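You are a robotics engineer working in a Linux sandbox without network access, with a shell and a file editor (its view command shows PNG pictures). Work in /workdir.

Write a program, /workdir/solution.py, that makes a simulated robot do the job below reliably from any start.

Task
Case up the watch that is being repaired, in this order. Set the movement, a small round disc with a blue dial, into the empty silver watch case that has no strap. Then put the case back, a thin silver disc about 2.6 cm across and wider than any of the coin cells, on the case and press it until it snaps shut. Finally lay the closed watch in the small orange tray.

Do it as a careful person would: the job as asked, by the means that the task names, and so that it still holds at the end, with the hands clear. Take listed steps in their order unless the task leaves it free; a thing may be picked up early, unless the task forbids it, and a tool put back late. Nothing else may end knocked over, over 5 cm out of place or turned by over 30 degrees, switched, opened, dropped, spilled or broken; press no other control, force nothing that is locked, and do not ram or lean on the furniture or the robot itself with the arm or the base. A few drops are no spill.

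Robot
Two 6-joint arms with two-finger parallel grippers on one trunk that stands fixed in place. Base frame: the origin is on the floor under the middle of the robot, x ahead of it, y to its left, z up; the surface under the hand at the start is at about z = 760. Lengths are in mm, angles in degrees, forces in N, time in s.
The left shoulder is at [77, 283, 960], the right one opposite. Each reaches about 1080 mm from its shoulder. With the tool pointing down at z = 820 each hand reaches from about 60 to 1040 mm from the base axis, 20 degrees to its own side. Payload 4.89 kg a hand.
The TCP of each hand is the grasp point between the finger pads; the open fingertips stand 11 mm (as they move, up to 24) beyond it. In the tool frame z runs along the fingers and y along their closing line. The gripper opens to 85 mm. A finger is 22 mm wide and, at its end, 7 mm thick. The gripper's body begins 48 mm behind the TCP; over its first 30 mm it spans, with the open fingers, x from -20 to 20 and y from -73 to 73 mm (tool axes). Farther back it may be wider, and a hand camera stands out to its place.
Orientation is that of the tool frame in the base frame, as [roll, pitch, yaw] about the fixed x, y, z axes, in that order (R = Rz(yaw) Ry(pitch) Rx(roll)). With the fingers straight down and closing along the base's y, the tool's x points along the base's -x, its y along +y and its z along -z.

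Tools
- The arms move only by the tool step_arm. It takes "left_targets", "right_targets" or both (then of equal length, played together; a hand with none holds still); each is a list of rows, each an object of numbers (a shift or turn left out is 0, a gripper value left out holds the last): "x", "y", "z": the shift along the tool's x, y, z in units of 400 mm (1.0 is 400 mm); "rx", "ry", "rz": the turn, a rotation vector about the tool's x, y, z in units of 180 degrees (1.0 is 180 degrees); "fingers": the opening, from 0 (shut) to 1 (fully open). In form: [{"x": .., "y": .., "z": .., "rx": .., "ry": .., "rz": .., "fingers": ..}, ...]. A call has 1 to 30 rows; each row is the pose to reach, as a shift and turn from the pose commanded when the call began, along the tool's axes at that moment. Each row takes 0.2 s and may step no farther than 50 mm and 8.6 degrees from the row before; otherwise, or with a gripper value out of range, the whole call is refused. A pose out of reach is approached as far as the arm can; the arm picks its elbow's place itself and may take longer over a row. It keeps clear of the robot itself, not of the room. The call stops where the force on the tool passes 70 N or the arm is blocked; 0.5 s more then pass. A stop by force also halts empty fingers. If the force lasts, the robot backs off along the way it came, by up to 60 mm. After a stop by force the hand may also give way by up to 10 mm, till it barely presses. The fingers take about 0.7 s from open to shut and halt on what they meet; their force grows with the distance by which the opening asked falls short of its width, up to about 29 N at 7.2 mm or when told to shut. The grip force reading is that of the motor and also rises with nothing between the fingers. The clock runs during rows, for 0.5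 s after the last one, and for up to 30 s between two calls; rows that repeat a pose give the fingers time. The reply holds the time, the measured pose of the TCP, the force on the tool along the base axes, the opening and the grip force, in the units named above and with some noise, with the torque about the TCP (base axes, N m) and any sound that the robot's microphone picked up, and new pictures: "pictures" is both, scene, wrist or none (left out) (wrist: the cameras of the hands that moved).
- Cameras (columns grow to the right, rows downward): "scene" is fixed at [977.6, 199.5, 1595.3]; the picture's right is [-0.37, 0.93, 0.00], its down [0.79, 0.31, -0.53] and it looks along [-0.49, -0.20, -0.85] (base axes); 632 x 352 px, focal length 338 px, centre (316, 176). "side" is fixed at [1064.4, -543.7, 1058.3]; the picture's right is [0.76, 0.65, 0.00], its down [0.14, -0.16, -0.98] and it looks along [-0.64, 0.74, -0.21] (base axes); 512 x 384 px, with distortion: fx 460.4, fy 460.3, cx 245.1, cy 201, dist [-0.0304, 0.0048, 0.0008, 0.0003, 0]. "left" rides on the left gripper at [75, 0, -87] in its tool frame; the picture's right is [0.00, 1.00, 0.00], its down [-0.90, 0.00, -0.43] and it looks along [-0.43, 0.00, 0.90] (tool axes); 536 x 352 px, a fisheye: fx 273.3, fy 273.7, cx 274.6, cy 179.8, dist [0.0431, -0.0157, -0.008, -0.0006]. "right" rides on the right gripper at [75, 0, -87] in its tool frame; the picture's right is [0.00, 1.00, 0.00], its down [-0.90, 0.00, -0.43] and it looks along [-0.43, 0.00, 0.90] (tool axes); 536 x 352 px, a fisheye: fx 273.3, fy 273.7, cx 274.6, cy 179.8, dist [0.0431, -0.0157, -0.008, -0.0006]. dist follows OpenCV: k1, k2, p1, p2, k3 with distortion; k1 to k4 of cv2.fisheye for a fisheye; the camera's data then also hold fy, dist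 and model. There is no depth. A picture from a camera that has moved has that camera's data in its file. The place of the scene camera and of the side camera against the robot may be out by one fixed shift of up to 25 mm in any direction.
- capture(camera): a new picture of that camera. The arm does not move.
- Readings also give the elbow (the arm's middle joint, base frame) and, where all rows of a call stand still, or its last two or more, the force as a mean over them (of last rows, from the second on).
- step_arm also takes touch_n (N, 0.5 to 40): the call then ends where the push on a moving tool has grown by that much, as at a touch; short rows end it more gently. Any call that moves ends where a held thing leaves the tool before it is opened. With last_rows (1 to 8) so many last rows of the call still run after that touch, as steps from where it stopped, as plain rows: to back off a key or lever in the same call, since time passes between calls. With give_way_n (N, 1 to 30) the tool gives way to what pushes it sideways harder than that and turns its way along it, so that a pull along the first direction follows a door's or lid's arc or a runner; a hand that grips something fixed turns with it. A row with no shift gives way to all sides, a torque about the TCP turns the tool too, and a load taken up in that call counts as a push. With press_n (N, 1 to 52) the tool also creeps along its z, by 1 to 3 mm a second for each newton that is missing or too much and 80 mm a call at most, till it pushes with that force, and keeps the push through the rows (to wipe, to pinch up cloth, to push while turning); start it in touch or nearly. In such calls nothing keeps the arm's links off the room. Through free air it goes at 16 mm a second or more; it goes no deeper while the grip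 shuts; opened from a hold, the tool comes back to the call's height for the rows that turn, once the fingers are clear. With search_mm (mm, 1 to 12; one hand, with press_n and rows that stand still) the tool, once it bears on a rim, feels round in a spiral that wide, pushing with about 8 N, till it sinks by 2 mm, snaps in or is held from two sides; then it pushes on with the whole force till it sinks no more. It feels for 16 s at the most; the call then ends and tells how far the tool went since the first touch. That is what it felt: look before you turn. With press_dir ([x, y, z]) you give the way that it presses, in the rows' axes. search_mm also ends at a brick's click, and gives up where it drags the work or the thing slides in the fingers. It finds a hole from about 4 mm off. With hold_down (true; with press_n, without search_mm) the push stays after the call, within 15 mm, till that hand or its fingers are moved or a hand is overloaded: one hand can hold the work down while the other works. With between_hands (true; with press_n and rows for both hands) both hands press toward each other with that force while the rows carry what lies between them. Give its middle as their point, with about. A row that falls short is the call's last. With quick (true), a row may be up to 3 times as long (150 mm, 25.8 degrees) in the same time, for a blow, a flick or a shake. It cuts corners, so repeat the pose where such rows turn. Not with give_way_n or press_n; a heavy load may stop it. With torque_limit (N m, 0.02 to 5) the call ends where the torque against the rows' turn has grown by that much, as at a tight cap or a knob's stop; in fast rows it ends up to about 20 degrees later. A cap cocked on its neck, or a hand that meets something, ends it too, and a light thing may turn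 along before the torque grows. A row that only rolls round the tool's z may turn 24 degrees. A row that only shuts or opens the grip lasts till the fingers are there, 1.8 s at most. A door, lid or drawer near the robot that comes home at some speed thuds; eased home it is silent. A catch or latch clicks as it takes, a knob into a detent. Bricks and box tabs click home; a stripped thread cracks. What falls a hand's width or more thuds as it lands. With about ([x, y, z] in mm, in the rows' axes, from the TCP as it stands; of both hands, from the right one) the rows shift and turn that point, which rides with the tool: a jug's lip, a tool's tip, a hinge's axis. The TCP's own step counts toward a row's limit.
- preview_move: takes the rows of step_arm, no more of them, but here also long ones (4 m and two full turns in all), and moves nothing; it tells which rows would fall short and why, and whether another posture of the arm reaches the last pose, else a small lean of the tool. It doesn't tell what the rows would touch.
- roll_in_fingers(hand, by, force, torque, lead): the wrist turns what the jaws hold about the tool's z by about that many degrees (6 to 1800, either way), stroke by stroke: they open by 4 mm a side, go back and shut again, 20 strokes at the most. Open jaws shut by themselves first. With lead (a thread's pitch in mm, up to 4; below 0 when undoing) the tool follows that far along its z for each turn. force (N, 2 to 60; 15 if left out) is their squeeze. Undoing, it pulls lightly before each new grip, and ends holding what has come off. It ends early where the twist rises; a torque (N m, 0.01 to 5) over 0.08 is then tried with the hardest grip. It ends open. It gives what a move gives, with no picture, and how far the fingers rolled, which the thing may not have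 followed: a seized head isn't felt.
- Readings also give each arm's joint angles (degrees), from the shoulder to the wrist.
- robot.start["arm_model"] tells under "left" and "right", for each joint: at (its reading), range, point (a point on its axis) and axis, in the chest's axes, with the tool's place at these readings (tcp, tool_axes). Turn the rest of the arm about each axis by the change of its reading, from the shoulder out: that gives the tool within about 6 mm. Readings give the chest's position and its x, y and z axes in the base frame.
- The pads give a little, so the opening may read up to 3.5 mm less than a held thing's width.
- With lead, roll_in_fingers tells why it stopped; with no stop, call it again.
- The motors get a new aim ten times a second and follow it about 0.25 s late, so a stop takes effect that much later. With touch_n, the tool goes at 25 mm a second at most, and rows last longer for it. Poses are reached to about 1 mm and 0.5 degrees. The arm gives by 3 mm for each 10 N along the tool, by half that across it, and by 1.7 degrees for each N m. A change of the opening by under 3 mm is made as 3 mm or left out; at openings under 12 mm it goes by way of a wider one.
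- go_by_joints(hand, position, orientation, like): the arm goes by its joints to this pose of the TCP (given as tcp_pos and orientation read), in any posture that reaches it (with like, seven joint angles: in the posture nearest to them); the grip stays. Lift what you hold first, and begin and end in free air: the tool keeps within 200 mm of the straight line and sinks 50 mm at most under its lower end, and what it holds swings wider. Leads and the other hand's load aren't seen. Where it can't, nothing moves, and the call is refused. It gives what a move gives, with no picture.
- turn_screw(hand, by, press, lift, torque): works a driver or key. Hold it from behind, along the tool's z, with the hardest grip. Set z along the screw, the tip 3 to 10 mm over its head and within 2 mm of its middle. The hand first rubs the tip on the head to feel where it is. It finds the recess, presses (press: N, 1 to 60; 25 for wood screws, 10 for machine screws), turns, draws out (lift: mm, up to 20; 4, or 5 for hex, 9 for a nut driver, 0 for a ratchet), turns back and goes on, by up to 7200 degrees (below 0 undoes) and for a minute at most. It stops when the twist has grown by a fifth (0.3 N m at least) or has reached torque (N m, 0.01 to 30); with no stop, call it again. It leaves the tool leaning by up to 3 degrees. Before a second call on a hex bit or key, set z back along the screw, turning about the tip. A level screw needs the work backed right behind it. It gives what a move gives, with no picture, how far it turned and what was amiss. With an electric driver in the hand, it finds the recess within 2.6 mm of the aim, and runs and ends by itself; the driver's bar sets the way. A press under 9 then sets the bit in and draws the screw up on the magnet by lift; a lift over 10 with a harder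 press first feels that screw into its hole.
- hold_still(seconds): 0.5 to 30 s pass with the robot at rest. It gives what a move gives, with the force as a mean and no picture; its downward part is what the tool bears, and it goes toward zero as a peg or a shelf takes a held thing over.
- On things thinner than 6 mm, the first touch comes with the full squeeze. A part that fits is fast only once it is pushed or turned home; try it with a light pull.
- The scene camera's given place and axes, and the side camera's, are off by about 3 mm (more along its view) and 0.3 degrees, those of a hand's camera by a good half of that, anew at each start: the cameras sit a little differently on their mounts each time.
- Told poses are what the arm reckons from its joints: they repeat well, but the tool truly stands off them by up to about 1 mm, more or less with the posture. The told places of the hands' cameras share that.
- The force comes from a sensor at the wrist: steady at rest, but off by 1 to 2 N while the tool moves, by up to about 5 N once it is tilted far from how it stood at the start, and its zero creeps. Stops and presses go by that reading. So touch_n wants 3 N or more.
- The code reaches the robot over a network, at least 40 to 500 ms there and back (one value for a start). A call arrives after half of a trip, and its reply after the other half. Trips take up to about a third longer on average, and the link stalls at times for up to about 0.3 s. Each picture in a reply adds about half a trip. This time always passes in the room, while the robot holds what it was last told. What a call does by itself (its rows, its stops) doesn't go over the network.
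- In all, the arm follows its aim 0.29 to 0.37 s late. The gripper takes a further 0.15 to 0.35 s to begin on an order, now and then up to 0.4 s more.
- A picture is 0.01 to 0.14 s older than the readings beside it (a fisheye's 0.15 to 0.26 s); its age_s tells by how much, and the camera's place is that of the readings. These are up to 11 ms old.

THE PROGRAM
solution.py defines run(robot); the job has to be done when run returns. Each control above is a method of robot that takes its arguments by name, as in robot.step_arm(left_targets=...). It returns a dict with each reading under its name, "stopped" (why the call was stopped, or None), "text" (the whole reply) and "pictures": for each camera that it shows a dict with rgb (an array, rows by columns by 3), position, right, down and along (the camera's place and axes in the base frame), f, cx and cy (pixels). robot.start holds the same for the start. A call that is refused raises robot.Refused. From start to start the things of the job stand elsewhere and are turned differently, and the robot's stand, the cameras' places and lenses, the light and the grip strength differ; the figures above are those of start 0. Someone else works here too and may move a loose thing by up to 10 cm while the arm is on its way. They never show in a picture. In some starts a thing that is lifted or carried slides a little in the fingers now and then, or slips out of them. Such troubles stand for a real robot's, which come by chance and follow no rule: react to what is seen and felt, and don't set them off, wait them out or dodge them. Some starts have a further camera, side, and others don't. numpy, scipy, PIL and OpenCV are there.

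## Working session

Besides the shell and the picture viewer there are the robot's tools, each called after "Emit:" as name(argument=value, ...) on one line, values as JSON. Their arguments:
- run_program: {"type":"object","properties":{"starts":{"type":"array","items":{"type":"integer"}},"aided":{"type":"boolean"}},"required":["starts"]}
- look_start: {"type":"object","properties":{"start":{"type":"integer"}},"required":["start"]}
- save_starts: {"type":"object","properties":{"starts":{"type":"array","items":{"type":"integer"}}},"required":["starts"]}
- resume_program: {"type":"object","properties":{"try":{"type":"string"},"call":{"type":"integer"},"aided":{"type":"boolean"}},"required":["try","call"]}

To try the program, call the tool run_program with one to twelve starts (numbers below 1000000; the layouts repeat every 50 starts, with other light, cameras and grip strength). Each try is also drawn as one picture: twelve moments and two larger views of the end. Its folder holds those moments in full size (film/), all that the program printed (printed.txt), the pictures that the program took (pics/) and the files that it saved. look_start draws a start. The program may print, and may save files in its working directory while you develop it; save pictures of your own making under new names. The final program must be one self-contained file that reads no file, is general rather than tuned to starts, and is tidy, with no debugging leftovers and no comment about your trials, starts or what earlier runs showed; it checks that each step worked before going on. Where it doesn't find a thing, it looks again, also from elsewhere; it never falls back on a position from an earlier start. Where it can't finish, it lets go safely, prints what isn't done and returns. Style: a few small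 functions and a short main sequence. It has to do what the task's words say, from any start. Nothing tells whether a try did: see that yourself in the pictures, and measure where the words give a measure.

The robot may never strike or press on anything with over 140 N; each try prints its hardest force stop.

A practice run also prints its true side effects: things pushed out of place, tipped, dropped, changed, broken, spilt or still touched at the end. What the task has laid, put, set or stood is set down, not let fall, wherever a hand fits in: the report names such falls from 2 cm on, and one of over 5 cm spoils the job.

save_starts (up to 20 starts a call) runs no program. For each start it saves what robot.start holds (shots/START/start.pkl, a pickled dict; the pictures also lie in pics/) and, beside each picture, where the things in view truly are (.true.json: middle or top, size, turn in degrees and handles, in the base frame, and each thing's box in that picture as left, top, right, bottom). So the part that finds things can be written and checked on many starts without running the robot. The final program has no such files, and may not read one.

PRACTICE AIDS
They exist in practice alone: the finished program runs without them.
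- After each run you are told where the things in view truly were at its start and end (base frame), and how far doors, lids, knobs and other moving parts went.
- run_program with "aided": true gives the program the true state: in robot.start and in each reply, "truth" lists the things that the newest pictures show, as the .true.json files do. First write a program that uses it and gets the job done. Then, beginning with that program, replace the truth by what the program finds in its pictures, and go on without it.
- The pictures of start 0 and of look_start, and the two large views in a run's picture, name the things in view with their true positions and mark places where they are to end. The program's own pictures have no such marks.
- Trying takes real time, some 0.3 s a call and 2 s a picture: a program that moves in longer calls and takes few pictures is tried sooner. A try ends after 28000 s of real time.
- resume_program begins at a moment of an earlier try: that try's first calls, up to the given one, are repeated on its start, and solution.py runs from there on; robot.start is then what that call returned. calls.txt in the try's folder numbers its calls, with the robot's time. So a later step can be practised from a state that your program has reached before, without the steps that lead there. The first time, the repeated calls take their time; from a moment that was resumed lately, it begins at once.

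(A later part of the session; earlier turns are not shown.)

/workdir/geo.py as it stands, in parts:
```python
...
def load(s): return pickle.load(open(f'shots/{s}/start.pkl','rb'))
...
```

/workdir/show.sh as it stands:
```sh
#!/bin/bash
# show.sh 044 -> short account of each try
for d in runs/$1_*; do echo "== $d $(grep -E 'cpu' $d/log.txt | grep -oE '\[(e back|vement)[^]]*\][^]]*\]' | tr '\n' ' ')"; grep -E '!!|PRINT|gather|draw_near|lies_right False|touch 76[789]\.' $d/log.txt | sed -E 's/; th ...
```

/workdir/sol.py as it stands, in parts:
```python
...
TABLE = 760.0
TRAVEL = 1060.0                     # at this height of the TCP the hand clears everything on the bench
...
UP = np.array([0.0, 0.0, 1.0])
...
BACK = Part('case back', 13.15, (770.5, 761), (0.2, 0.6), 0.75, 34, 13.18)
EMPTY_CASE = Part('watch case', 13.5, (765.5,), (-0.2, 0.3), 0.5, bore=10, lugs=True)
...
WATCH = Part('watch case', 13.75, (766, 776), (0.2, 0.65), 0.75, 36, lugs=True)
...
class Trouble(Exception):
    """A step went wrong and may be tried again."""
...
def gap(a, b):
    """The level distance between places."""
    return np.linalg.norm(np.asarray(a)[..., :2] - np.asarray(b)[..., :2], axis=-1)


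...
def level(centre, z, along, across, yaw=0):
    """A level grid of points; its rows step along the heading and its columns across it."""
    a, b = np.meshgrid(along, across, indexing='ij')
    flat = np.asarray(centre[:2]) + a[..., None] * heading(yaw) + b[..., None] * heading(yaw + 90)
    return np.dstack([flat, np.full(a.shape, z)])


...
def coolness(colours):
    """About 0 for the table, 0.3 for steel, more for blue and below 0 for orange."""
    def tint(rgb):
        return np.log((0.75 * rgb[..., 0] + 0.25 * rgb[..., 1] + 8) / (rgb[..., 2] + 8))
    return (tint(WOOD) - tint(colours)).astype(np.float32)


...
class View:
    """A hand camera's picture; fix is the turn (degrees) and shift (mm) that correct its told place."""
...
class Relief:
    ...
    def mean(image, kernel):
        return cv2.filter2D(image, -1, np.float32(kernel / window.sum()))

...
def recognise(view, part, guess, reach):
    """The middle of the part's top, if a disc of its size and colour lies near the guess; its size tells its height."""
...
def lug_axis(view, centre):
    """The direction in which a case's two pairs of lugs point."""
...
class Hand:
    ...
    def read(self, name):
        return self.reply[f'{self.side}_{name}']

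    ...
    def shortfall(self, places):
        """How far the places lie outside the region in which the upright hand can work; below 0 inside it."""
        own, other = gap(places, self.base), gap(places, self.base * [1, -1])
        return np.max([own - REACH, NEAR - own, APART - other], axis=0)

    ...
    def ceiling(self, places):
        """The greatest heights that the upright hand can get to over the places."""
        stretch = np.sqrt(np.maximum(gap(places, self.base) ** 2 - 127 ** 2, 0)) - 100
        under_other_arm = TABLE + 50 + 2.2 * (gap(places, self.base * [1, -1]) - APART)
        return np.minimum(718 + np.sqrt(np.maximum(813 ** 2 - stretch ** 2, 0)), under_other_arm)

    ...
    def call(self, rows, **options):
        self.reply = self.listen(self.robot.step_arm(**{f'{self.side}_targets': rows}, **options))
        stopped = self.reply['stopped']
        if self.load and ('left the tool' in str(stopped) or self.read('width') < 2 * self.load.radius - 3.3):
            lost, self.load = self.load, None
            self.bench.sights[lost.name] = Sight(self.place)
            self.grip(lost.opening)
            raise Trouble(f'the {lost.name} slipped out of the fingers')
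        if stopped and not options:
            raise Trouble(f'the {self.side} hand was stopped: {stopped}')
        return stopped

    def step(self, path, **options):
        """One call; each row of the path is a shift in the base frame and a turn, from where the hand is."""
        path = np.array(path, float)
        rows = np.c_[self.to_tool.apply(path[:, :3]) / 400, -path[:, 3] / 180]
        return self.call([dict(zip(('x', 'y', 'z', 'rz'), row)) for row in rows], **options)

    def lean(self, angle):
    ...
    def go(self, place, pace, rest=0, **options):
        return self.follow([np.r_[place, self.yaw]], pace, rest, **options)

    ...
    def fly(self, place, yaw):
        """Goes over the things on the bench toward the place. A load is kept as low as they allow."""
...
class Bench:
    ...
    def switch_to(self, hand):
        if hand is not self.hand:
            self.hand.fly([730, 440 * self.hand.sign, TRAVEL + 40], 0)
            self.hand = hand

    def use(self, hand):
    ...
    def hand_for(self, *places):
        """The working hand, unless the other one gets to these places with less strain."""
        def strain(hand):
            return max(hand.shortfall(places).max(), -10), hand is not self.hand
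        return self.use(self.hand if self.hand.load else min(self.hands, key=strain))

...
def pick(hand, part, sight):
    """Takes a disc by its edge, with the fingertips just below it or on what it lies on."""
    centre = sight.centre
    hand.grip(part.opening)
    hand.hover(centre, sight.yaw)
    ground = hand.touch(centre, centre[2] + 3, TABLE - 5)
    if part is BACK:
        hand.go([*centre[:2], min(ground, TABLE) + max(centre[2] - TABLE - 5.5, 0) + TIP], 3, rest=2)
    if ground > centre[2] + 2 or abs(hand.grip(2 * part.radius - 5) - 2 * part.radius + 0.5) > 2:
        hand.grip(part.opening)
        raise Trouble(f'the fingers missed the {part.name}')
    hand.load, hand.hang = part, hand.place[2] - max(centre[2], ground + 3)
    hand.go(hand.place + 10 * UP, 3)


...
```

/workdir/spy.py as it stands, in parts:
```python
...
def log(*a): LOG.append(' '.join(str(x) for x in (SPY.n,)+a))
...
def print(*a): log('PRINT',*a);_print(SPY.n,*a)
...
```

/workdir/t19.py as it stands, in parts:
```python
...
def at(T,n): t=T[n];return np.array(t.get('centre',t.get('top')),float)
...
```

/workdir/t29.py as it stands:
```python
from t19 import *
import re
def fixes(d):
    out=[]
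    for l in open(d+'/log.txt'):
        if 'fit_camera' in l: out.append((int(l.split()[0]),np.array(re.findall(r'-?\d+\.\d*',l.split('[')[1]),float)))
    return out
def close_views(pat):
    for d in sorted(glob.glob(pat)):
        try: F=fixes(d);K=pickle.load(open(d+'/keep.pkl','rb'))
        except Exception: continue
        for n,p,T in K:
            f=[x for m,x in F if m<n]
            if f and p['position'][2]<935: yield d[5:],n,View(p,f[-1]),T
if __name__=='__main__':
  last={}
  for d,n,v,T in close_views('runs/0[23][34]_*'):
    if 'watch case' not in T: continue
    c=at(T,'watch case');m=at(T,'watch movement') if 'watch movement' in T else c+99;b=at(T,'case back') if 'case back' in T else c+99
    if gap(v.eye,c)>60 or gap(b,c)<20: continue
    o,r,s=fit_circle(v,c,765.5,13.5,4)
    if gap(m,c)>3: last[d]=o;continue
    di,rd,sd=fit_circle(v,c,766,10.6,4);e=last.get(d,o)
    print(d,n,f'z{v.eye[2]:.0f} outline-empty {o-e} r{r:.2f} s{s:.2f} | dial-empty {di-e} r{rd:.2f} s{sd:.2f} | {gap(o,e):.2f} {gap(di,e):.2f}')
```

```bash
cd /workdir; cat > t37.py <<'E'
from t29 import *
def contrast(view,centre,yaw):
    colours,_=view.colours(level(centre,TABLE+4,np.r_[-17.5:-14:0.5,14.5:18:0.5],[-10.5,-7.5,-6.5,-3.5,3.5,6.5,7.5,10.5],yaw))
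    c=coolness(colours);w=np.array([-1,1,1,-1,-1,1,1,-1])
    q=[(c[i:i+7,j:j+4]@w[:4]).mean() for i in(0,7) for j in(0,4)]
    return sum(q)/2,np.sort(q)[1]
A=[];B=[]
for d,n,v,T in close_views('runs/0[34][0-9]_*'):
    for name,L,part in(('watch case',A,EMPTY_CASE),('case back',B,BACK)):
        if name not in T: continue
        c=at(T,name)
        if gap(v.eye,c)>60 or c[2]>773: continue
        if name=='case back' and gap(c,at(T,'watch case'))<20: continue
        o=recognise(v,part,c,4)
        if o is None: o=recognise(v,WATCH,c,4)
        if o is None: continue
        y=lug_axis(v,o);L.append((*contrast(v,o,y),d,n,c[2]))
A.sort();B.sort();print(len(A),len(B))
for a in A[:8]:print(a)
print(np.percentile([a[:2] for a in A],[0,5,50],axis=0))
for a in B[-4:]:print(a)
d='runs/045_start14';F=fixes(d)
for n,p,T in pickle.load(open(d+'/keep.pkl','rb')):
    if n in(417,421,437):
        v=View(p,F[-1][1]);o=recognise(v,WATCH,[844,-254],8);print(n,contrast(v,o,lug_axis(v,o)))
E
python3 t37.py
```

```text
399 71
(np.float64(0.15373014136483623), np.float64(-0.055418849523578374), '034_start35', 352, np.float64(763.0))
(np.float64(0.18305476310030955), np.float64(0.059397782598223), '034_start35', 348, np.float64(763.0))
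(np.float64(0.22404368665801097), np.float64(-0.07895111994418715), '044_start13', 195, np.float64(763.0))
(np.float64(0.24751943900316423), np.float64(0.08463361752884728), '034_start20', 535, np.float64(763.0))
(np.float64(0.28607498179189855), np.float64(0.10123554883258683), '044_start35', 225, np.float64(763.0))
(np.float64(0.28921453362064703), np.float64(0.017104993973459517), '044_start10', 256, np.float64(763.0))
(np.float64(0.32748360854540287), np.float64(-0.05968545204294579), '044_start26', 183, np.float64(763.0))
(np.float64(0.3520817139319011), np.float64(0.19701783039740153), '034_start20', 664, np.float64(763.0))
[[ 0.15 -0.18]
 [ 0.48  0.06]
 [ 0.96  0.44]]
(np.float64(0.3406661507708902), np.float64(0.018402772450437106), '039_start32', 165, np.float64(771.0))
(np.float64(0.34700757375347685), np.float64(-0.018220751945461546), '045_start14', 182, np.float64(771.0))
(np.float64(0.3559758841376086), np.float64(-0.06947582299887602), '044_start70', 169, np.float64(771.0))
(np.float64(0.3762686384475923), np.float64(-0.023078371321649423), '045_start19', 238, np.float64(771.0))Traceback (most recent call last):
  File "/workdir/t37.py", line 25, in <module>
    v=View(p,F[-1][1]);o=recognise(v,WATCH,[844,-254],8);print(n,contrast(v,o,lug_axis(v,o)))
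                                                                              ~~~~~~~~^^^^^
  File "/workdir/sol.py", line 318, in lug_axis
    return max(range(-90, 90, 2), key=contrast)
  File "/workdir/sol.py", line 315, in contrast
    colours, _ = view.colours(level(centre, TABLE + 4, np.r_[-17.5:-14:0.5, 14.5:18:0.5],
                              ~~~~~^^^^^^^^^^^^^^^^^^^^^^^^^^^^^^^^^^^^^^^^^^^^^^^^^^^^^^
                                    [-10.5, -7.5, -6.5, -3.5, 3.5, 6.5, 7.5, 10.5], yaw))
                                    ^^^^^^^^^^^^^^^^^^^^^^^^^^^^^^^^^^^^^^^^^^^^^^^^^^^^
  File "/workdir/sol.py", line 67, in level
    flat = np.asarray(centre[:2]) + a[..., None] * heading(yaw) + b[..., None] * heading(yaw + 90)
                      ~~~~~~^^^^
TypeError: 'NoneType' object is not subscriptable
```

```bash
cd /workdir; cat > t38.py <<'E'
import glob,re,numpy as np
E=[]
for f in sorted(glob.glob('runs/0[34]*/log.txt')):
    y=None
    for l in open(f):
        m=re.search(r'recognise watch case.*h case \[.*\] y(-?[\d.]+)',l)
        if m: y=float(m[1])
        m=re.search(r'inspect_disc \w+ watch case.*axis,yaw \((-?\d+)',l)
        if m and y is not None:
            e=abs((int(m[1])-y+90)%180-90);E.append(e)
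            if e>6: print(f,l.split()[0],e)
print(len(E),np.percentile(E,[50,95]))
E
python3 t38.py
```

```text
runs/034_start10/log.txt 232 9.0
runs/044_start26/log.txt 188 7.0
runs/045_start14/log.txt 421 45.0
runs/045_start14/log.txt 441 55.0
runs/045_start14/log.txt 461 63.0
runs/045_start14/log.txt 501 59.0
runs/045_start14/log.txt 521 51.0
runs/045_start14/log.txt 541 67.0
140 [1.  7.1]
```

```bash
cd /workdir; cp sol.py sol_v4.py; python3 - <<'E'
s=open('sol.py').read()
def rep(a,b):
    global s
    assert s.count(a)==1,a
    s=s.replace(a,b)
rep("""        if stopped and not options:
            raise Trouble(f'the {self.side} hand was stopped: {stopped}')
        return stopped
""","""        return stopped
""")
rep("""        return self.call([dict(zip(('x', 'y', 'z', 'rz'), row)) for row in rows], **options)
""","""        stopped = self.call([dict(zip(('x', 'y', 'z', 'rz'), row)) for row in rows], **options)
        if stopped and not options:
            raise Trouble(f'the {self.side} hand was stopped: {stopped}')
        return stopped
""")
rep("TABLE + 50 + 2.2 * (gap","TABLE + 55 + 1.4 * (gap")
rep("""            self.hand.fly([730, 440 * self.hand.sign, TRAVEL + 40], 0)
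            self.hand = hand
""","""            aside = [730, 440 * self.hand.sign, TRAVEL + 40]
            self.hand.fly(aside, 0)
            if gap(self.hand.place, aside) > 50:
                raise Trouble(f'the {self.hand.side} hand could not make room')
            self.hand = hand
""")
rep('''"""The working hand, unless the other one gets to these places with less strain."""''','''"""The working hand, unless it falls short of these places and the other one does better."""''')
rep("max(hand.shortfall(places).max(), -10)","max(hand.shortfall(places).max(), 0)")
rep("""3, rest=2)
    if ground > centre[2] + 2""","""3, rest=2)
    elif part is WATCH:
        hand.go(hand.place + 1.5 * UP, 1, rest=1)
    if ground > centre[2] + 2""")
rep('''"""Takes a disc by its edge, with the fingertips just below it or on what it lies on."""''','''"""Takes a disc by its edge. The fingers feel for the ground first; only the thin movement is taken right on it."""''')
open('sol.py','w').write(s)
E
cat sol.py spy.py > solution.py
```

```text
(no output)
```

Emit:
run_program(starts=[8,14,18,21,22,23,25,27], aided=true)

```text
start 8: the program ran to its end; ended at 488 s after 289 calls; force stops 0; side effects: none; picture: runs/049_start8/film.png
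truly, at the start (base frame, mm): watch movement middle [815.0, 142.0, 762.0], turned -133.0 degrees; watch case well top [306.0, 291.0, 763.0], turned 100.0 degrees; watch case middle [306.0, 291.0, 763.0], turned 178.0 degrees; orange parts tray top [435.0, -17.0, 763.0], turned 42.0 degrees; blue watch long strap middle [526.0, 444.0, 762.0], turned to -0.1 degrees (shut -100.0, open 35.0); stopped watch middle [520.0, 380.0, 765.0], turned 176.0 degrees; lid middle [622.0, 538.0, 801.0], turned 76.0 degrees; lid middle [515.0, -325.0, 970.0], turned 90.0 degrees; blue watch short strap middle [518.0, 327.0, 762.0], turned to -0.0 degrees (shut -100.0, open 35.0); clear tub middle [622.0, 538.0, 781.0], turned 76.0 degrees; eyeglass loupe middle [550.0, -150.0, 776.0], turned 90.0 degrees; movement holder middle [525.0, -85.0, 765.0], turned 90.0 degrees; tape roll middle [683.0, -48.0, 784.0], turned 90.0 degrees; black watch short strap middle [567.0, 8.0, 762.0], turned to 0.6 degrees (shut -100.0, open 35.0); leather strap middle [655.0, 462.0, 762.0], turned 158.0 degrees; display stand middle [697.0, -75.0, 794.0], turned 52.0 degrees
truly, at the end (base frame, mm): watch movement middle [435.0, -16.0, 769.0], turned -162.0 degrees; watch case well top [435.0, -16.0, 767.0], turned 54.0 degrees; watch case middle [435.0, -16.0, 767.0], turned 132.0 degrees; orange parts tray top [435.0, -17.0, 763.0], turned 42.0 degrees; small spray bottle trigger middle [773.0, -598.0, 940.0], turned to -0.0 degrees (shut 0.0, open 20.0); lid middle [515.0, -325.0, 970.0], turned 90.0 degrees; case back middle [435.0, -16.0, 772.0], turned 61.0 degrees; parts tray middle [435.0, -17.0, 769.0], turned 38.0 degrees; small spray bottle middle [742.0, -598.0, 872.0], turned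 -180.0 degrees; movement holder middle [525.0, -85.0, 765.0], turned 90.0 degrees; eyeglass loupe middle [550.0, -150.0, 776.0], turned 90.0 degrees; black watch short strap middle [567.0, 8.0, 762.0], turned to 0.6 degrees (shut -100.0, open 35.0); short spring bar middle [533.0, 63.0, 765.0], turned 74.0 degrees; short spring bar middle [544.0, 63.0, 765.0], turned 60.0 degrees; lid middle [817.0, -234.0, 860.0], turned 170.0 degrees; bar box lid middle [529.0, 100.0, 777.0], turned to -0.0 degrees (shut 0.0, open 170.0)
truly, parts that move: blue watch long strap turns from -100 (shut) to 35 (open) degrees: -0.1 at the start, -0.1 to -0.1 on the way, -0.1 at the end; blue watch short strap turns from -100 (shut) to 35 (open) degrees: -0 at the start, -0 to -0 on the way, -0 at the end; black watch short strap turns from -100 (shut) to 35 (open) degrees: 0.6 at the start, 0.6 to 0.6 on the way, 0.6 at the end; bar box lid turns from 0 (shut) to 170 (open) degrees: -0 at the start, -0 to -0 on the way, -0 at the end; press lever turns from -59 (shut) to 7 (open) degrees: 0 at the start, 0 to 0 on the way, 0 at the end; resin watch short strap turns from -10 (shut) to 80 (open) degrees: 0 at the start, 0 to 0 on the way, 0 at the end; mint pack lid turns from 0 (shut) to 130 (open) degrees: -0 at the start, -0 to -0 on the way, -0 at the end; clove pack lid turns from 0 (shut) to 130 (open) degrees: 0 at the start, 0 to 0 on the way, 0 at the end
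289 The closed watch lies in the tray.

start 14: the program ran to its end; ended at 403 s after 281 calls; force stops 0; side effects: none; picture: runs/049_start14/film.png
truly, at the start (base frame, mm): watch movement middle [867.0, 109.0, 762.0], turned 90.0 degrees; watch case well top [364.0, 146.0, 763.0], turned 140.0 degrees; watch case middle [364.0, 146.0, 763.0], turned -142.0 degrees; orange parts tray top [409.0, -75.0, 763.0], turned 90.0 degrees; lid middle [565.0, -375.0, 970.0], turned 90.0 degrees; eyeglass loupe middle [600.0, -200.0, 776.0], turned 90.0 degrees; movement holder middle [575.0, -135.0, 765.0], turned 90.0 degrees; stopped watch middle [570.0, 330.0, 765.0], turned 176.0 degrees; blue watch short strap middle [568.0, 277.0, 762.0], turned to -0.0 degrees (shut -100.0, open 35.0); water bottle middle [565.0, -375.0, 866.0], turned 90.0 degrees; blue watch long strap middle [576.0, 394.0, 762.0], turned to -0.1 degrees (shut -100.0, open 35.0); case back middle [415.0, 220.0, 771.0], turned 90.0 degrees; black watch short strap middle [617.0, -42.0, 762.0], turned to 0.6 degrees (shut -100.0, open 35.0); black cap middle [415.0, 220.0, 765.0], turned 90.0 degrees; parts tray middle [409.0, -75.0, 769.0], turned 86.0 degrees; tape roll middle [733.0, -98.0, 784.0], turned 90.0 degrees
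truly, at the end (base frame, mm): watch movement middle [407.0, -75.0, 769.0], turned 119.0 degrees; watch case well top [407.0, -75.0, 767.0], turned 96.0 degrees; watch case middle [407.0, -75.0, 767.0], turned 174.0 degrees; orange parts tray top [409.0, -75.0, 763.0], turned 90.0 degrees; lid middle [565.0, -375.0, 970.0], turned 90.0 degrees; small spray bottle trigger middle [823.0, -648.0, 940.0], turned to -0.0 degrees (shut 0.0, open 20.0); case back middle [407.0, -75.0, 772.0], turned 19.0 degrees; parts tray middle [409.0, -75.0, 769.0], turned 86.0 degrees; water bottle middle [565.0, -375.0, 866.0], turned 90.0 degrees; lid middle [867.0, -284.0, 860.0], turned 170.0 degrees; movement holder middle [575.0, -135.0, 765.0], turned 90.0 degrees; tester arm middle [597.0, -535.0, 819.0], turned to -0.0 degrees (shut 0.0, open 36.0); small spray bottle middle [792.0, -648.0, 872.0], turned -180.0 degrees; bar box lid middle [579.0, 50.0, 777.0], turned to -0.0 degrees (shut 0.0, open 170.0); coin cell middle [695.0, -450.0, 765.0], turned -110.0 degrees; coin cell middle [666.0, -450.0, 766.0], turned 170.0 degrees
truly, parts that move: blue watch short strap turns from -100 (shut) to 35 (open) degrees: -0 at the start, -0 to -0 on the way, -0 at the end; blue watch long strap turns from -100 (shut) to 35 (open) degrees: -0.1 at the start, -0.1 to -0.1 on the way, -0.1 at the end; black watch short strap turns from -100 (shut) to 35 (open) degrees: 0.6 at the start, 0.6 to 0.6 on the way, 0.6 at the end; press lever turns from -59 (shut) to 7 (open) degrees: 0 at the start, 0 to 0 on the way, 0 at the end; cell box lid turns from 0 (shut) to 150 (open) degrees: -0 at the start, -0 to -0 on the way, -0 at the end; bar box lid turns from 0 (shut) to 170 (open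) degrees: -0 at the start, -0 to -0 on the way, -0 at the end; resin watch short strap turns from -10 (shut) to 80 (open) degrees: 0 at the start, 0 to 0 on the way, 0 at the end; mint pack lid turns from 0 (shut) to 130 (open) degrees: -0 at the start, -0 to -0 on the way, -0 at the end
281 The closed watch lies in the tray.

start 18: the program ran to its end; ended at 605 s after 385 calls; force stops 0; side effects: bar box was pushed out of place; picture: runs/049_start18/film.png
truly, at the start (base frame, mm): watch movement middle [809.0, 5.0, 762.0], turned -133.0 degrees; watch case well top [468.0, 172.0, 763.0], turned -81.0 degrees; watch case middle [468.0, 172.0, 763.0], turned -3.0 degrees; orange parts tray top [443.0, -286.0, 763.0], turned 138.0 degrees; lid middle [816.0, 389.0, 968.0], turned 70.0 degrees; press lever middle [739.0, 216.0, 850.0], turned to 0.0 degrees (shut -59.0, open 7.0); drink bottle middle [816.0, 389.0, 866.0], turned 70.0 degrees; resin watch short strap middle [818.0, 338.0, 796.0], turned to 0.0 degrees (shut -10.0, open 80.0); mobile phone middle [761.0, 178.0, 826.0], turned 51.0 degrees; parts bag middle [732.0, 289.0, 765.0], its own corners [[759.0, 275.0, 763.0], [756.0, 307.0, 765.0], [708.0, 304.0, 766.0], [709.0, 272.0, 767.0]], 100% lying open; spare movement middle [737.0, 288.0, 762.0], turned 91.0 degrees; clear bag middle [741.0, 365.0, 767.0], its own corners [[771.0, 300.0, 763.0], [813.0, 357.0, 765.0], [712.0, 429.0, 767.0], [671.0, 370.0, 768.0]], 100% lying open; eyeglass loupe middle [550.0, -250.0, 776.0], turned 90.0 degrees; steel watch head middle [760.0, 348.0, 764.0], turned 54.0 degrees; stand clip middle [769.0, 258.0, 770.0], turned 40.0 degrees; leather strap end middle [704.0, 343.0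, 762.0], turned to 0.0 degrees (shut -70.0, open 70.0)
truly, at the end (base frame, mm): watch movement middle [468.0, 171.0, 765.0], turned -112.0 degrees; watch case well top [468.0, 172.0, 763.0], turned -80.0 degrees; watch case middle [468.0, 172.0, 763.0], turned -2.0 degrees; orange parts tray top [443.0, -286.0, 763.0], turned 138.0 degrees; lid middle [515.0, -425.0, 970.0], turned 90.0 degrees; lid middle [817.0, -334.0, 860.0], turned 170.0 degrees; case back middle [468.0, 172.0, 768.0], turned 39.0 degrees; bar box lid middle [506.0, 104.0, 777.0], turned to -0.0 degrees (shut 0.0, open 170.0); long spring bar middle [506.0, 137.0, 765.0], turned 136.0 degrees; spring bar box middle [505.0, 103.0, 768.0], turned 96.0 degrees; small spray bottle trigger middle [773.0, -698.0, 940.0], turned to -0.0 degrees (shut 0.0, open 20.0); medium spring bar middle [511.0, 101.0, 765.0], turned 108.0 degrees; blue watch short strap middle [518.0, 227.0, 762.0], turned to -0.0 degrees (shut -100.0, open 35.0); medium spring bar middle [522.0, 102.0, 765.0], turned 94.0 degrees; black cap middle [365.0, 170.0, 765.0], turned 90.0 degrees; short spring bar middle [515.0, 65.0, 765.0], turned 80.0 degrees
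truly, parts that move: press lever turns from -59 (shut) to 7 (open) degrees: 0 at the start, 0 to 0 on the way, 0 at the end; resin watch short strap turns from -10 (shut) to 80 (open) degrees: 0 at the start, 0 to 0 on the way, 0 at the end; leather strap end turns from -70 (shut) to 70 (open) degrees: 0 at the start, 0 to 0 on the way, 0 at the end; resin watch long strap turns from -10 (shut) to 80 (open) degrees: -0 at the start, -0 to -0 on the way, -0 at the end; press ram slides from -14 (shut) to 2 (open) mm: 0 at the start, 0 to 0 on the way, 0 at the end; black watch short strap turns from -100 (shut) to 35 (open) degrees: 0.6 at the start, 0.6 to 0.6 on the way, 0.6 at the end; clove pack lid turns from 0 (shut) to 130 (open) degrees: 0 at the start, 0 to 0 on the way, 0 at the end; mint pack lid turns from 0 (shut) to 130 (open) degrees: -0 at the start, -0 to -0 on the way, -0 at the end
252 Trouble: the fingers missed the watch case.
274 Trouble: the fingers missed the watch case.
296 Trouble: the fingers missed the watch case.
318 Trouble: the fingers missed the watch case.
340 Trouble: the fingers missed the watch case.
362 Trouble: the fingers missed the watch case.
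384 Trouble: the fingers missed the watch case.
385 Not done: laying the watch in the tray.

start 21: the program ran to its end; ended at 406 s after 288 calls; force stops 0; side effects: none; picture: runs/049_start21/film.png
truly, at the start (base frame, mm): watch movement middle [819.0, 52.0, 762.0], turned 23.0 degrees; watch case well top [312.0, -142.0, 763.0], turned 28.0 degrees; watch case middle [312.0, -142.0, 763.0], turned 106.0 degrees; orange parts tray top [402.0, -120.0, 763.0], turned -71.0 degrees; eyeglass loupe middle [550.0, -250.0, 776.0], turned 90.0 degrees; lid middle [515.0, -425.0, 970.0], turned 90.0 degrees; movement holder middle [525.0, -185.0, 765.0], turned 90.0 degrees; water bottle middle [515.0, -425.0, 866.0], turned 90.0 degrees; tape roll middle [683.0, -148.0, 784.0], turned 90.0 degrees; display stand middle [697.0, -175.0, 794.0], turned 52.0 degrees; scent bottle middle [740.0, -334.0, 809.0], turned 85.0 degrees; black watch short strap middle [567.0, -92.0, 762.0], turned to 0.6 degrees (shut -100.0, open 35.0); black chronograph middle [624.0, -81.0, 766.0], turned 99.0 degrees; lid middle [817.0, -334.0, 860.0], turned 170.0 degrees; mesh strap middle [692.0, -79.0, 764.0], turned 70.0 degrees; press lever middle [739.0, 216.0, 850.0], turned to 0.0 degrees (shut -59.0, open 7.0)
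truly, at the end (base frame, mm): watch movement middle [403.0, -120.0, 768.0], turned 57.0 degrees; watch case well top [403.0, -120.0, 767.0], turned 117.0 degrees; watch case middle [403.0, -120.0, 767.0], turned -165.0 degrees; orange parts tray top [402.0, -120.0, 763.0], turned -71.0 degrees; lid middle [515.0, -425.0, 970.0], turned 90.0 degrees; lid middle [817.0, -334.0, 860.0], turned 170.0 degrees; case back middle [403.0, -120.0, 772.0], turned -168.0 degrees; parts tray middle [402.0, -120.0, 769.0], turned -75.0 degrees; small spray bottle trigger middle [773.0, -698.0, 940.0], turned to -0.0 degrees (shut 0.0, open 20.0); bar box lid middle [527.0, 1.0, 777.0], turned to -0.0 degrees (shut 0.0, open 170.0); movement holder middle [525.0, -185.0, 765.0], turned 90.0 degrees; scent bottle middle [740.0, -334.0, 809.0], turned 85.0 degrees; black watch short strap middle [567.0, -92.0, 762.0], turned to 0.6 degrees (shut -100.0, open 35.0); spring bar box middle [526.0, 1.0, 768.0], turned 88.0 degrees; oil bottle middle [817.0, -334.0, 811.0], turned 170.0 degrees; water bottle middle [515.0, -425.0, 866.0], turned 90.0 degrees
truly, parts that move: black watch short strap turns from -100 (shut) to 35 (open) degrees: 0.6 at the start, 0.6 to 0.6 on the way, 0.6 at the end; press lever turns from -59 (shut) to 7 (open) degrees: 0 at the start, 0 to 0 on the way, 0 at the end; cell box lid turns from 0 (shut) to 150 (open) degrees: -0 at the start, -0 to -0 on the way, -0 at the end; blue watch short strap turns from -100 (shut) to 35 (open) degrees: -0 at the start, -0 to -0 on the way, -0 at the end; press ram slides from -14 (shut) to 2 (open) mm: 0 at the start, 0 to 0 on the way, 0 at the end; resin watch short strap turns from -10 (shut) to 80 (open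) degrees: 0 at the start, 0 to 0 on the way, 0 at the end; clove pack lid turns from 0 (shut) to 130 (open) degrees: 0 at the start, 0 to 0 on the way, 0 at the end; mint pack lid turns from 0 (shut) to 130 (open) degrees: -0 at the start, -0 to -0 on the way, -0 at the end
288 The closed watch lies in the tray.

start 22: the program ran to its end; ended at 400 s after 276 calls; force stops 0; side effects: none; picture: runs/049_start22/film.png
truly, at the start (base frame, mm): watch movement middle [817.0, 9.0, 762.0], turned 90.0 degrees; watch case well top [385.0, 227.0, 763.0], turned 7.0 degrees; watch case middle [385.0, 227.0, 763.0], turned 85.0 degrees; orange parts tray top [293.0, -142.0, 763.0], turned 39.0 degrees; blue watch long strap middle [526.0, 294.0, 762.0], turned to -0.1 degrees (shut -100.0, open 35.0); lid middle [622.0, 388.0, 801.0], turned 76.0 degrees; tape roll middle [683.0, -198.0, 784.0], turned 90.0 degrees; movement holder middle [525.0, -235.0, 765.0], turned 90.0 degrees; stopped watch middle [520.0, 230.0, 765.0], turned 176.0 degrees; black watch short strap middle [567.0, -142.0, 762.0], turned to 0.6 degrees (shut -100.0, open 35.0); black chronograph middle [624.0, -131.0, 766.0], turned 99.0 degrees; eyeglass loupe middle [550.0, -300.0, 776.0], turned 90.0 degrees; display stand middle [697.0, -225.0, 794.0], turned 52.0 degrees; clear tub middle [622.0, 388.0, 781.0], turned 76.0 degrees; mesh strap middle [692.0, -129.0, 764.0], turned 70.0 degrees; blue watch short strap middle [518.0, 177.0, 762.0], turned to -0.0 degrees (shut -100.0, open 35.0)
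truly, at the end (base frame, mm): watch movement middle [293.0, -145.0, 769.0], turned 75.0 degrees; watch case well top [293.0, -145.0, 767.0], turned -129.0 degrees; watch case middle [293.0, -145.0, 767.0], turned -51.0 degrees; orange parts tray top [292.0, -143.0, 763.0], turned 39.0 degrees; case back middle [293.0, -145.0, 772.0], turned -46.0 degrees; parts tray middle [292.0, -143.0, 769.0], turned 35.0 degrees; lid middle [515.0, -475.0, 970.0], turned 90.0 degrees; lid middle [817.0, -384.0, 860.0], turned 170.0 degrees; movement holder middle [525.0, -235.0, 765.0], turned 90.0 degrees; scent bottle middle [740.0, -384.0, 809.0], turned 85.0 degrees; oil bottle middle [817.0, -384.0, 811.0], turned 170.0 degrees; bar box lid middle [529.0, -50.0, 777.0], turned to -0.0 degrees (shut 0.0, open 170.0); short spring bar middle [544.0, -87.0, 765.0], turned 60.0 degrees; spring bar box middle [528.0, -50.0, 768.0], turned 90.0 degrees; eyeglass loupe middle [550.0, -300.0, 776.0], turned 90.0 degrees; black watch short strap middle [567.0, -142.0, 762.0], turned to 0.6 degrees (shut -100.0, open 35.0)
truly, parts that move: blue watch long strap turns from -100 (shut) to 35 (open) degrees: -0.1 at the start, -0.1 to -0.1 on the way, -0.1 at the end; black watch short strap turns from -100 (shut) to 35 (open) degrees: 0.6 at the start, 0.6 to 0.6 on the way, 0.6 at the end; blue watch short strap turns from -100 (shut) to 35 (open) degrees: -0 at the start, -0 to -0 on the way, -0 at the end; worn strap end turns from -70 (shut) to 70 (open) degrees: -0.1 at the start, -0.1 to -0.1 on the way, -0.1 at the end; leather strap middle turns from -70 (shut) to 70 (open) degrees: 0 at the start, 0 to 0 on the way, 0 at the end; worn strap end turns from -70 (shut) to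 70 (open) degrees: -0 at the start, -0 to -0 on the way, -0 at the end; bar box lid turns from 0 (shut) to 170 (open) degrees: -0 at the start, -0 to -0 on the way, -0 at the end; black watch long strap turns from -100 (shut) to 35 (open) degrees: -0.3 at the start, -0.3 to -0.3 on the way, -0.3 at the end
276 The closed watch lies in the tray.

start 23: the program ran to its end; ended at 382 s after 260 calls; force stops 0; side effects: none; picture: runs/049_start23/film.png
truly, at the start (base frame, mm): watch movement middle [803.0, 109.0, 762.0], turned 115.0 degrees; watch case well top [428.0, 128.0, 763.0], turned 168.0 degrees; watch case middle [428.0, 128.0, 763.0], turned -114.0 degrees; orange parts tray top [348.0, -33.0, 763.0], turned 15.0 degrees; eyeglass loupe middle [550.0, -150.0, 776.0], turned 90.0 degrees; display stand middle [697.0, -74.0, 794.0], turned 52.0 degrees; tape roll middle [683.0, -47.0, 784.0], turned 90.0 degrees; lid middle [515.0, -325.0, 970.0], turned 90.0 degrees; movement holder middle [525.0, -85.0, 765.0], turned 90.0 degrees; lid middle [816.0, 489.0, 968.0], turned 70.0 degrees; scent bottle middle [740.0, -234.0, 809.0], turned 85.0 degrees; black chronograph middle [624.0, 19.0, 766.0], turned 99.0 degrees; black watch short strap middle [567.0, 9.0, 762.0], turned to 0.6 degrees (shut -100.0, open 35.0); water bottle middle [515.0, -325.0, 866.0], turned 90.0 degrees; lid middle [817.0, -233.0, 860.0], turned 170.0 degrees; mesh strap middle [692.0, 21.0, 764.0], turned 70.0 degrees
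truly, at the end (base frame, mm): watch movement middle [347.0, -34.0, 769.0], turned -129.0 degrees; watch case well top [347.0, -34.0, 767.0], turned -166.0 degrees; watch case middle [347.0, -34.0, 767.0], turned -88.0 degrees; orange parts tray top [348.0, -34.0, 763.0], turned 15.0 degrees; small spray bottle trigger middle [773.0, -598.0, 940.0], turned to -0.0 degrees (shut 0.0, open 20.0); lid middle [515.0, -325.0, 970.0], turned 90.0 degrees; case back middle [347.0, -34.0, 772.0], turned 105.0 degrees; parts tray middle [348.0, -34.0, 769.0], turned 11.0 degrees; small spray bottle middle [742.0, -598.0, 872.0], turned -180.0 degrees; lid middle [817.0, -233.0, 860.0], turned 170.0 degrees; tester arm middle [547.0, -485.0, 819.0], turned to -0.0 degrees (shut 0.0, open 36.0); polishing cloth middle [691.0, -497.0, 763.0], its own corners [[750.0, -552.0, 763.0], [743.0, -444.0, 765.0], [635.0, -443.0, 764.0], [641.0, -552.0, 764.0]], 100% lying open; coin cell middle [645.0, -400.0, 765.0], turned -110.0 degrees; red watch short strap middle [774.0, -363.0, 762.0], turned to -0.0 degrees (shut -100.0, open 35.0); bar box lid middle [529.0, 100.0, 777.0], turned to -0.0 degrees (shut 0.0, open 170.0); water bottle middle [515.0, -325.0, 866.0], turned 90.0 degrees
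truly, parts that move: black watch short strap turns from -100 (shut) to 35 (open) degrees: 0.6 at the start, 0.6 to 0.6 on the way, 0.6 at the end; press lever turns from -59 (shut) to 7 (open) degrees: 0 at the start, 0 to 0 on the way, 0 at the end; resin watch short strap turns from -10 (shut) to 80 (open) degrees: 0 at the start, 0 to 0 on the way, 0 at the end; mint pack lid turns from 0 (shut) to 130 (open) degrees: -0 at the start, -0 to -0 on the way, -0 at the end; clove pack lid turns from 0 (shut) to 130 (open) degrees: 0 at the start, 0 to 0 on the way, 0 at the end; resin watch long strap turns from -10 (shut) to 80 (open) degrees: -0 at the start, -0 to -0 on the way, -0 at the end; leather strap end turns from -70 (shut) to 70 (open) degrees: 0 at the start, 0 to 0 on the way, 0 at the end; tester arm turns from 0 (shut) to 36 (open) degrees: -0 at the start, -0 to -0 on the way, -0 at the end
260 The closed watch lies in the tray.

start 25: the program ran to its end; ended at 420 s after 263 calls; force stops 0; side effects: none; picture: runs/049_start25/film.png
truly, at the start (base frame, mm): watch movement middle [812.0, 52.0, 762.0], turned 90.0 degrees; watch case well top [269.0, 59.0, 763.0], turned -33.0 degrees; watch case middle [269.0, 59.0, 763.0], turned 45.0 degrees; orange parts tray top [387.0, 31.0, 763.0], turned 123.0 degrees; lid middle [817.0, -284.0, 860.0], turned 170.0 degrees; lid middle [622.0, 488.0, 801.0], turned 76.0 degrees; lid middle [816.0, 439.0, 968.0], turned 70.0 degrees; lid middle [515.0, -375.0, 970.0], turned 90.0 degrees; scent bottle middle [740.0, -284.0, 809.0], turned 85.0 degrees; display stand middle [697.0, -125.0, 794.0], turned 52.0 degrees; clear tub middle [622.0, 488.0, 781.0], turned 76.0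 degrees; tape roll middle [683.0, -98.0, 784.0], turned 90.0 degrees; oil bottle middle [817.0, -284.0, 811.0], turned 170.0 degrees; frosted cap middle [794.0, -254.0, 772.0], turned 90.0 degrees; worn strap middle [660.0, 447.0, 761.0], turned 79.0 degrees; worn strap end middle [666.0, 478.0, 761.0], turned to -0.1 degrees (shut -70.0, open 70.0)
truly, at the end (base frame, mm): watch movement middle [812.0, 52.0, 762.0], turned 90.0 degrees; watch case well top [269.0, 59.0, 763.0], turned -33.0 degrees; watch case middle [269.0, 59.0, 763.0], turned 45.0 degrees; orange parts tray top [387.0, 31.0, 763.0], turned 123.0 degrees; lid middle [515.0, -375.0, 970.0], turned 90.0 degrees; small spray bottle trigger middle [773.0, -648.0, 940.0], turned to -0.0 degrees (shut 0.0, open 20.0); lid middle [817.0, -284.0, 860.0], turned 170.0 degrees; case back middle [365.0, 220.0, 771.0], turned 90.0 degrees; small spray bottle middle [742.0, -648.0, 872.0], turned 180.0 degrees; water bottle middle [515.0, -375.0, 866.0], turned 90.0 degrees; scent bottle middle [740.0, -284.0, 809.0], turned 85.0 degrees; red watch short strap middle [774.0, -413.0, 762.0], turned to -0.0 degrees (shut -100.0, open 35.0); oil bottle middle [817.0, -284.0, 811.0], turned 170.0 degrees; coin cell middle [645.0, -450.0, 765.0], turned -110.0 degrees; brown watch short strap middle [774.0, -368.0, 762.0], turned to -0.0 degrees (shut -100.0, open 35.0); tester arm middle [547.0, -535.0, 819.0], turned to -0.0 degrees (shut 0.0, open 36.0)
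truly, parts that move: worn strap end turns from -70 (shut) to 70 (open) degrees: -0.1 at the start, -0.1 to -0.1 on the way, -0.1 at the end; blue watch long strap turns from -100 (shut) to 35 (open) degrees: -0.1 at the start, -0.1 to -0.1 on the way, -0.1 at the end; mint pack lid turns from 0 (shut) to 130 (open) degrees: -0 at the start, -0 to -0 on the way, -0 at the end; press lever turns from -59 (shut) to 7 (open) degrees: 0 at the start, 0 to 0 on the way, 0 at the end; clove pack lid turns from 0 (shut) to 130 (open) degrees: 0 at the start, 0 to 0 on the way, 0 at the end; resin watch short strap turns from -10 (shut) to 80 (open) degrees: 0 at the start, 0 to 0 on the way, 0 at the end; black watch short strap turns from -100 (shut) to 35 (open) degrees: 0.6 at the start, 0.6 to 0.6 on the way, 0.6 at the end; resin watch long strap turns from -10 (shut) to 80 (open) degrees: -0 at the start, -0 to -0 on the way, -0 at the end
257 Trouble: the movement is nowhere to be seen.
258 Trouble: the movement is nowhere to be seen.
259 Trouble: the movement is nowhere to be seen.
260 Trouble: the movement is nowhere to be seen.
261 Trouble: the movement is nowhere to be seen.
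262 Trouble: the movement is nowhere to be seen.
263 Trouble: the movement is nowhere to be seen.
263 Not done: setting the movement into the case, putting the back on, pressing it shut, laying the watch in the tray.

start 27: the program ran to its end; ended at 362 s after 255 calls; force stops 0; side effects: none; picture: runs/049_start27/film.png
truly, at the start (base frame, mm): watch movement middle [805.0, 84.0, 762.0], turned 69.0 degrees; watch case well top [283.0, 37.0, 763.0], turned 101.0 degrees; watch case middle [283.0, 37.0, 763.0], turned 179.0 degrees; orange parts tray top [396.0, 49.0, 763.0], turned 139.0 degrees; tape roll middle [683.0, -97.0, 784.0], turned 90.0 degrees; display stand middle [697.0, -124.0, 794.0], turned 52.0 degrees; eyeglass loupe middle [550.0, -200.0, 776.0], turned 90.0 degrees; black chronograph middle [624.0, -31.0, 766.0], turned 99.0 degrees; movement holder middle [525.0, -135.0, 765.0], turned 90.0 degrees; black watch short strap middle [567.0, -41.0, 762.0], turned to 0.6 degrees (shut -100.0, open 35.0); mesh strap middle [692.0, -29.0, 764.0], turned 70.0 degrees; lid middle [816.0, 439.0, 968.0], turned 70.0 degrees; black watch long strap middle [697.0, -21.0, 762.0], turned to -0.3 degrees (shut -100.0, open 35.0); red nozzle middle [745.0, -69.0, 764.0], turned 155.0 degrees; fitness band middle [753.0, -20.0, 769.0], turned 82.0 degrees; press lever middle [738.0, 267.0, 850.0], turned to 0.0 degrees (shut -59.0, open 7.0)
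truly, at the end (base frame, mm): watch movement middle [389.0, 41.0, 773.0], turned 152.0 degrees; watch case well top [389.0, 40.0, 771.0], turned 146.0 degrees; watch case middle [389.0, 41.0, 772.0], turned -135.0 degrees; orange parts tray top [396.0, 49.0, 763.0], turned 139.0 degrees; lid middle [515.0, -375.0, 970.0], turned 90.0 degrees; small spray bottle trigger middle [773.0, -648.0, 940.0], turned to -0.0 degrees (shut 0.0, open 20.0); case back middle [390.0, 42.0, 776.0], turned 145.0 degrees; parts tray middle [396.0, 49.0, 769.0], turned 135.0 degrees; lid middle [817.0, -283.0, 860.0], turned 170.0 degrees; bar box lid middle [529.0, 50.0, 777.0], turned to -0.0 degrees (shut 0.0, open 170.0); spring bar box middle [528.0, 50.0, 768.0], turned 90.0 degrees; medium spring bar middle [533.0, 49.0, 765.0], turned 102.0 degrees; medium spring bar middle [544.0, 49.0, 765.0], turned 88.0 degrees; short spring bar middle [544.0, 13.0, 765.0], turned 60.0 degrees; small spray bottle middle [742.0, -648.0, 872.0], turned -180.0 degrees; black cap middle [365.0, 220.0, 765.0], turned 90.0 degrees
truly, parts that move: black watch short strap turns from -100 (shut) to 35 (open) degrees: 0.6 at the start, 0.6 to 0.6 on the way, 0.6 at the end; black watch long strap turns from -100 (shut) to 35 (open) degrees: -0.3 at the start, -0.3 to -0.3 on the way, -0.3 at the end; press lever turns from -59 (shut) to 7 (open) degrees: 0 at the start, 0 to 0 on the way, 0 at the end; blue watch long strap turns from -100 (shut) to 35 (open) degrees: -0.1 at the start, -0.1 to -0.1 on the way, -0.1 at the end; leather strap middle turns from -70 (shut) to 70 (open) degrees: 0 at the start, 0 to 0 on the way, 0 at the end; worn strap end turns from -70 (shut) to 70 (open) degrees: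 -0 at the start, -0 to -0 on the way, -0 at the end; mint pack lid turns from 0 (shut) to 130 (open) degrees: -0 at the start, -0 to -0 on the way, -0 at the end; clove pack lid turns from 0 (shut) to 130 (open) degrees: 0 at the start, 0 to 0 on the way, 0 at the end
249 Trouble: the watch case slipped out of the fingers.
255 The closed watch lies in the tray.
```

```bash
cd /workdir; ./show.sh 049
```

```text
== runs/049_start14 [e back [407.0, -75.0, 772.0] y19.0 t0] [vement [407.0, -75.0, 769.0] y119.0 t6] 
228 touch 768.93|233 !! None ['heard: snap'] [366.5, 145.7, 791.3] [729.7, -440.3, 1099.9]|241 touch 767.95|281 PRINT The closed watch lies in the tray.|
== runs/049_start18 [e back [468.0, 172.0, 768.0] y39.0 t0] [vement [468.0, 171.0, 765.0] y-112.0 t6] 
219 touch 769.43|223 !! None ['heard: snap'] [469.0, 171.4, 791.9] [729.2, -440.0, 1100.0]|231 touch 768.37|252 PRINT Trouble: the fingers missed the watch case.|274 PRINT Trouble: the fingers missed the watch case.|296 PRINT Trouble: the fingers missed the watch case.|318 PRINT Trouble: the fingers missed the watch case.|340 PRINT Trouble: the fingers missed the watch case.|362 PRINT Trouble: the fingers missed the watch case.|384 PRINT Trouble: the fingers missed the watch case.|385 PRINT Not done: laying the watch in the tray.|
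== runs/049_start21 [vement [403.0, -120.0, 768.0] y57.0 t5] [e back [403.0, -120.0, 772.0] y-168.0 t0] 
148 touch 767.77|198 touch 767.51|230 !! None ['heard: snap'] [312.7, -144.8, 792.5] [729.2, -439.9, 1100.8]|238 touch 769.26|251 touch 769.02|288 PRINT The closed watch lies in the tray.|
== runs/049_start22 [e back [293.0, -145.0, 772.0] y-46.0 t0] [vement [293.0, -145.0, 769.0] y75.0 t6] 
222 touch 769.36|229 !! None ['heard: snap'] [388.4, 225.6, 792.0] [729.9, -440.2, 1100.3]|236 touch 768.18|276 PRINT The closed watch lies in the tray.|
== runs/049_start23 [vement [347.0, -34.0, 769.0] y-129.0 t6] [e back [347.0, -34.0, 772.0] y105.0 t0] 
147 touch 767.33|208 touch 769.59|213 !! None ['heard: snap'] [430.3, 127.8, 791.8] [728.8, -440.6, 1100.6]|221 touch 768.09|260 PRINT The closed watch lies in the tray.|
== runs/049_start25 [vement [812.0, 52.0, 762.0] y90.0 t0] [e back [365.0, 220.0, 771.0] y90.0 t0] 
257 PRINT Trouble: the movement is nowhere to be seen.|258 PRINT Trouble: the movement is nowhere to be seen.|259 PRINT Trouble: the movement is nowhere to be seen.|260 PRINT Trouble: the movement is nowhere to be seen.|261 PRINT Trouble: the movement is nowhere to be seen.|262 PRINT Trouble: the movement is nowhere to be seen.|263 PRINT Trouble: the movement is nowhere to be seen.|263 PRINT Not done: setting the movement into the case, putting the back on, pressing it shut, laying the watch in the tray.|
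== runs/049_start27 [e back [390.0, 42.0, 776.0] y145.0 t22] [vement [389.0, 41.0, 773.0] y152.0 t20] 
212 touch 768.58|216 !! None ['heard: snap'] [283.4, 35.8, 791.2] [728.0, -441.6, 1100.9]|224 touch 767.34|248 !!  (left hand): the held thing left the tool  [] [394.3, 47.9, 810.3] [728.4, -441.8, 1100.5]|249 PRINT Trouble: the watch case slipped out of the fingers.|255 PRINT The closed watch lies in the tray.|
== runs/049_start8 [e back [435.0, -16.0, 772.0] y61.0 t0] [vement [435.0, -16.0, 769.0] y-162.0 t6] 
240 touch 769.16|242 !! None ['heard: snap'] [354.9, 325.4, 792.0] [729.9, -440.3, 1100.0]|249 touch 768.04|289 PRINT The closed watch lies in the tray.|
```

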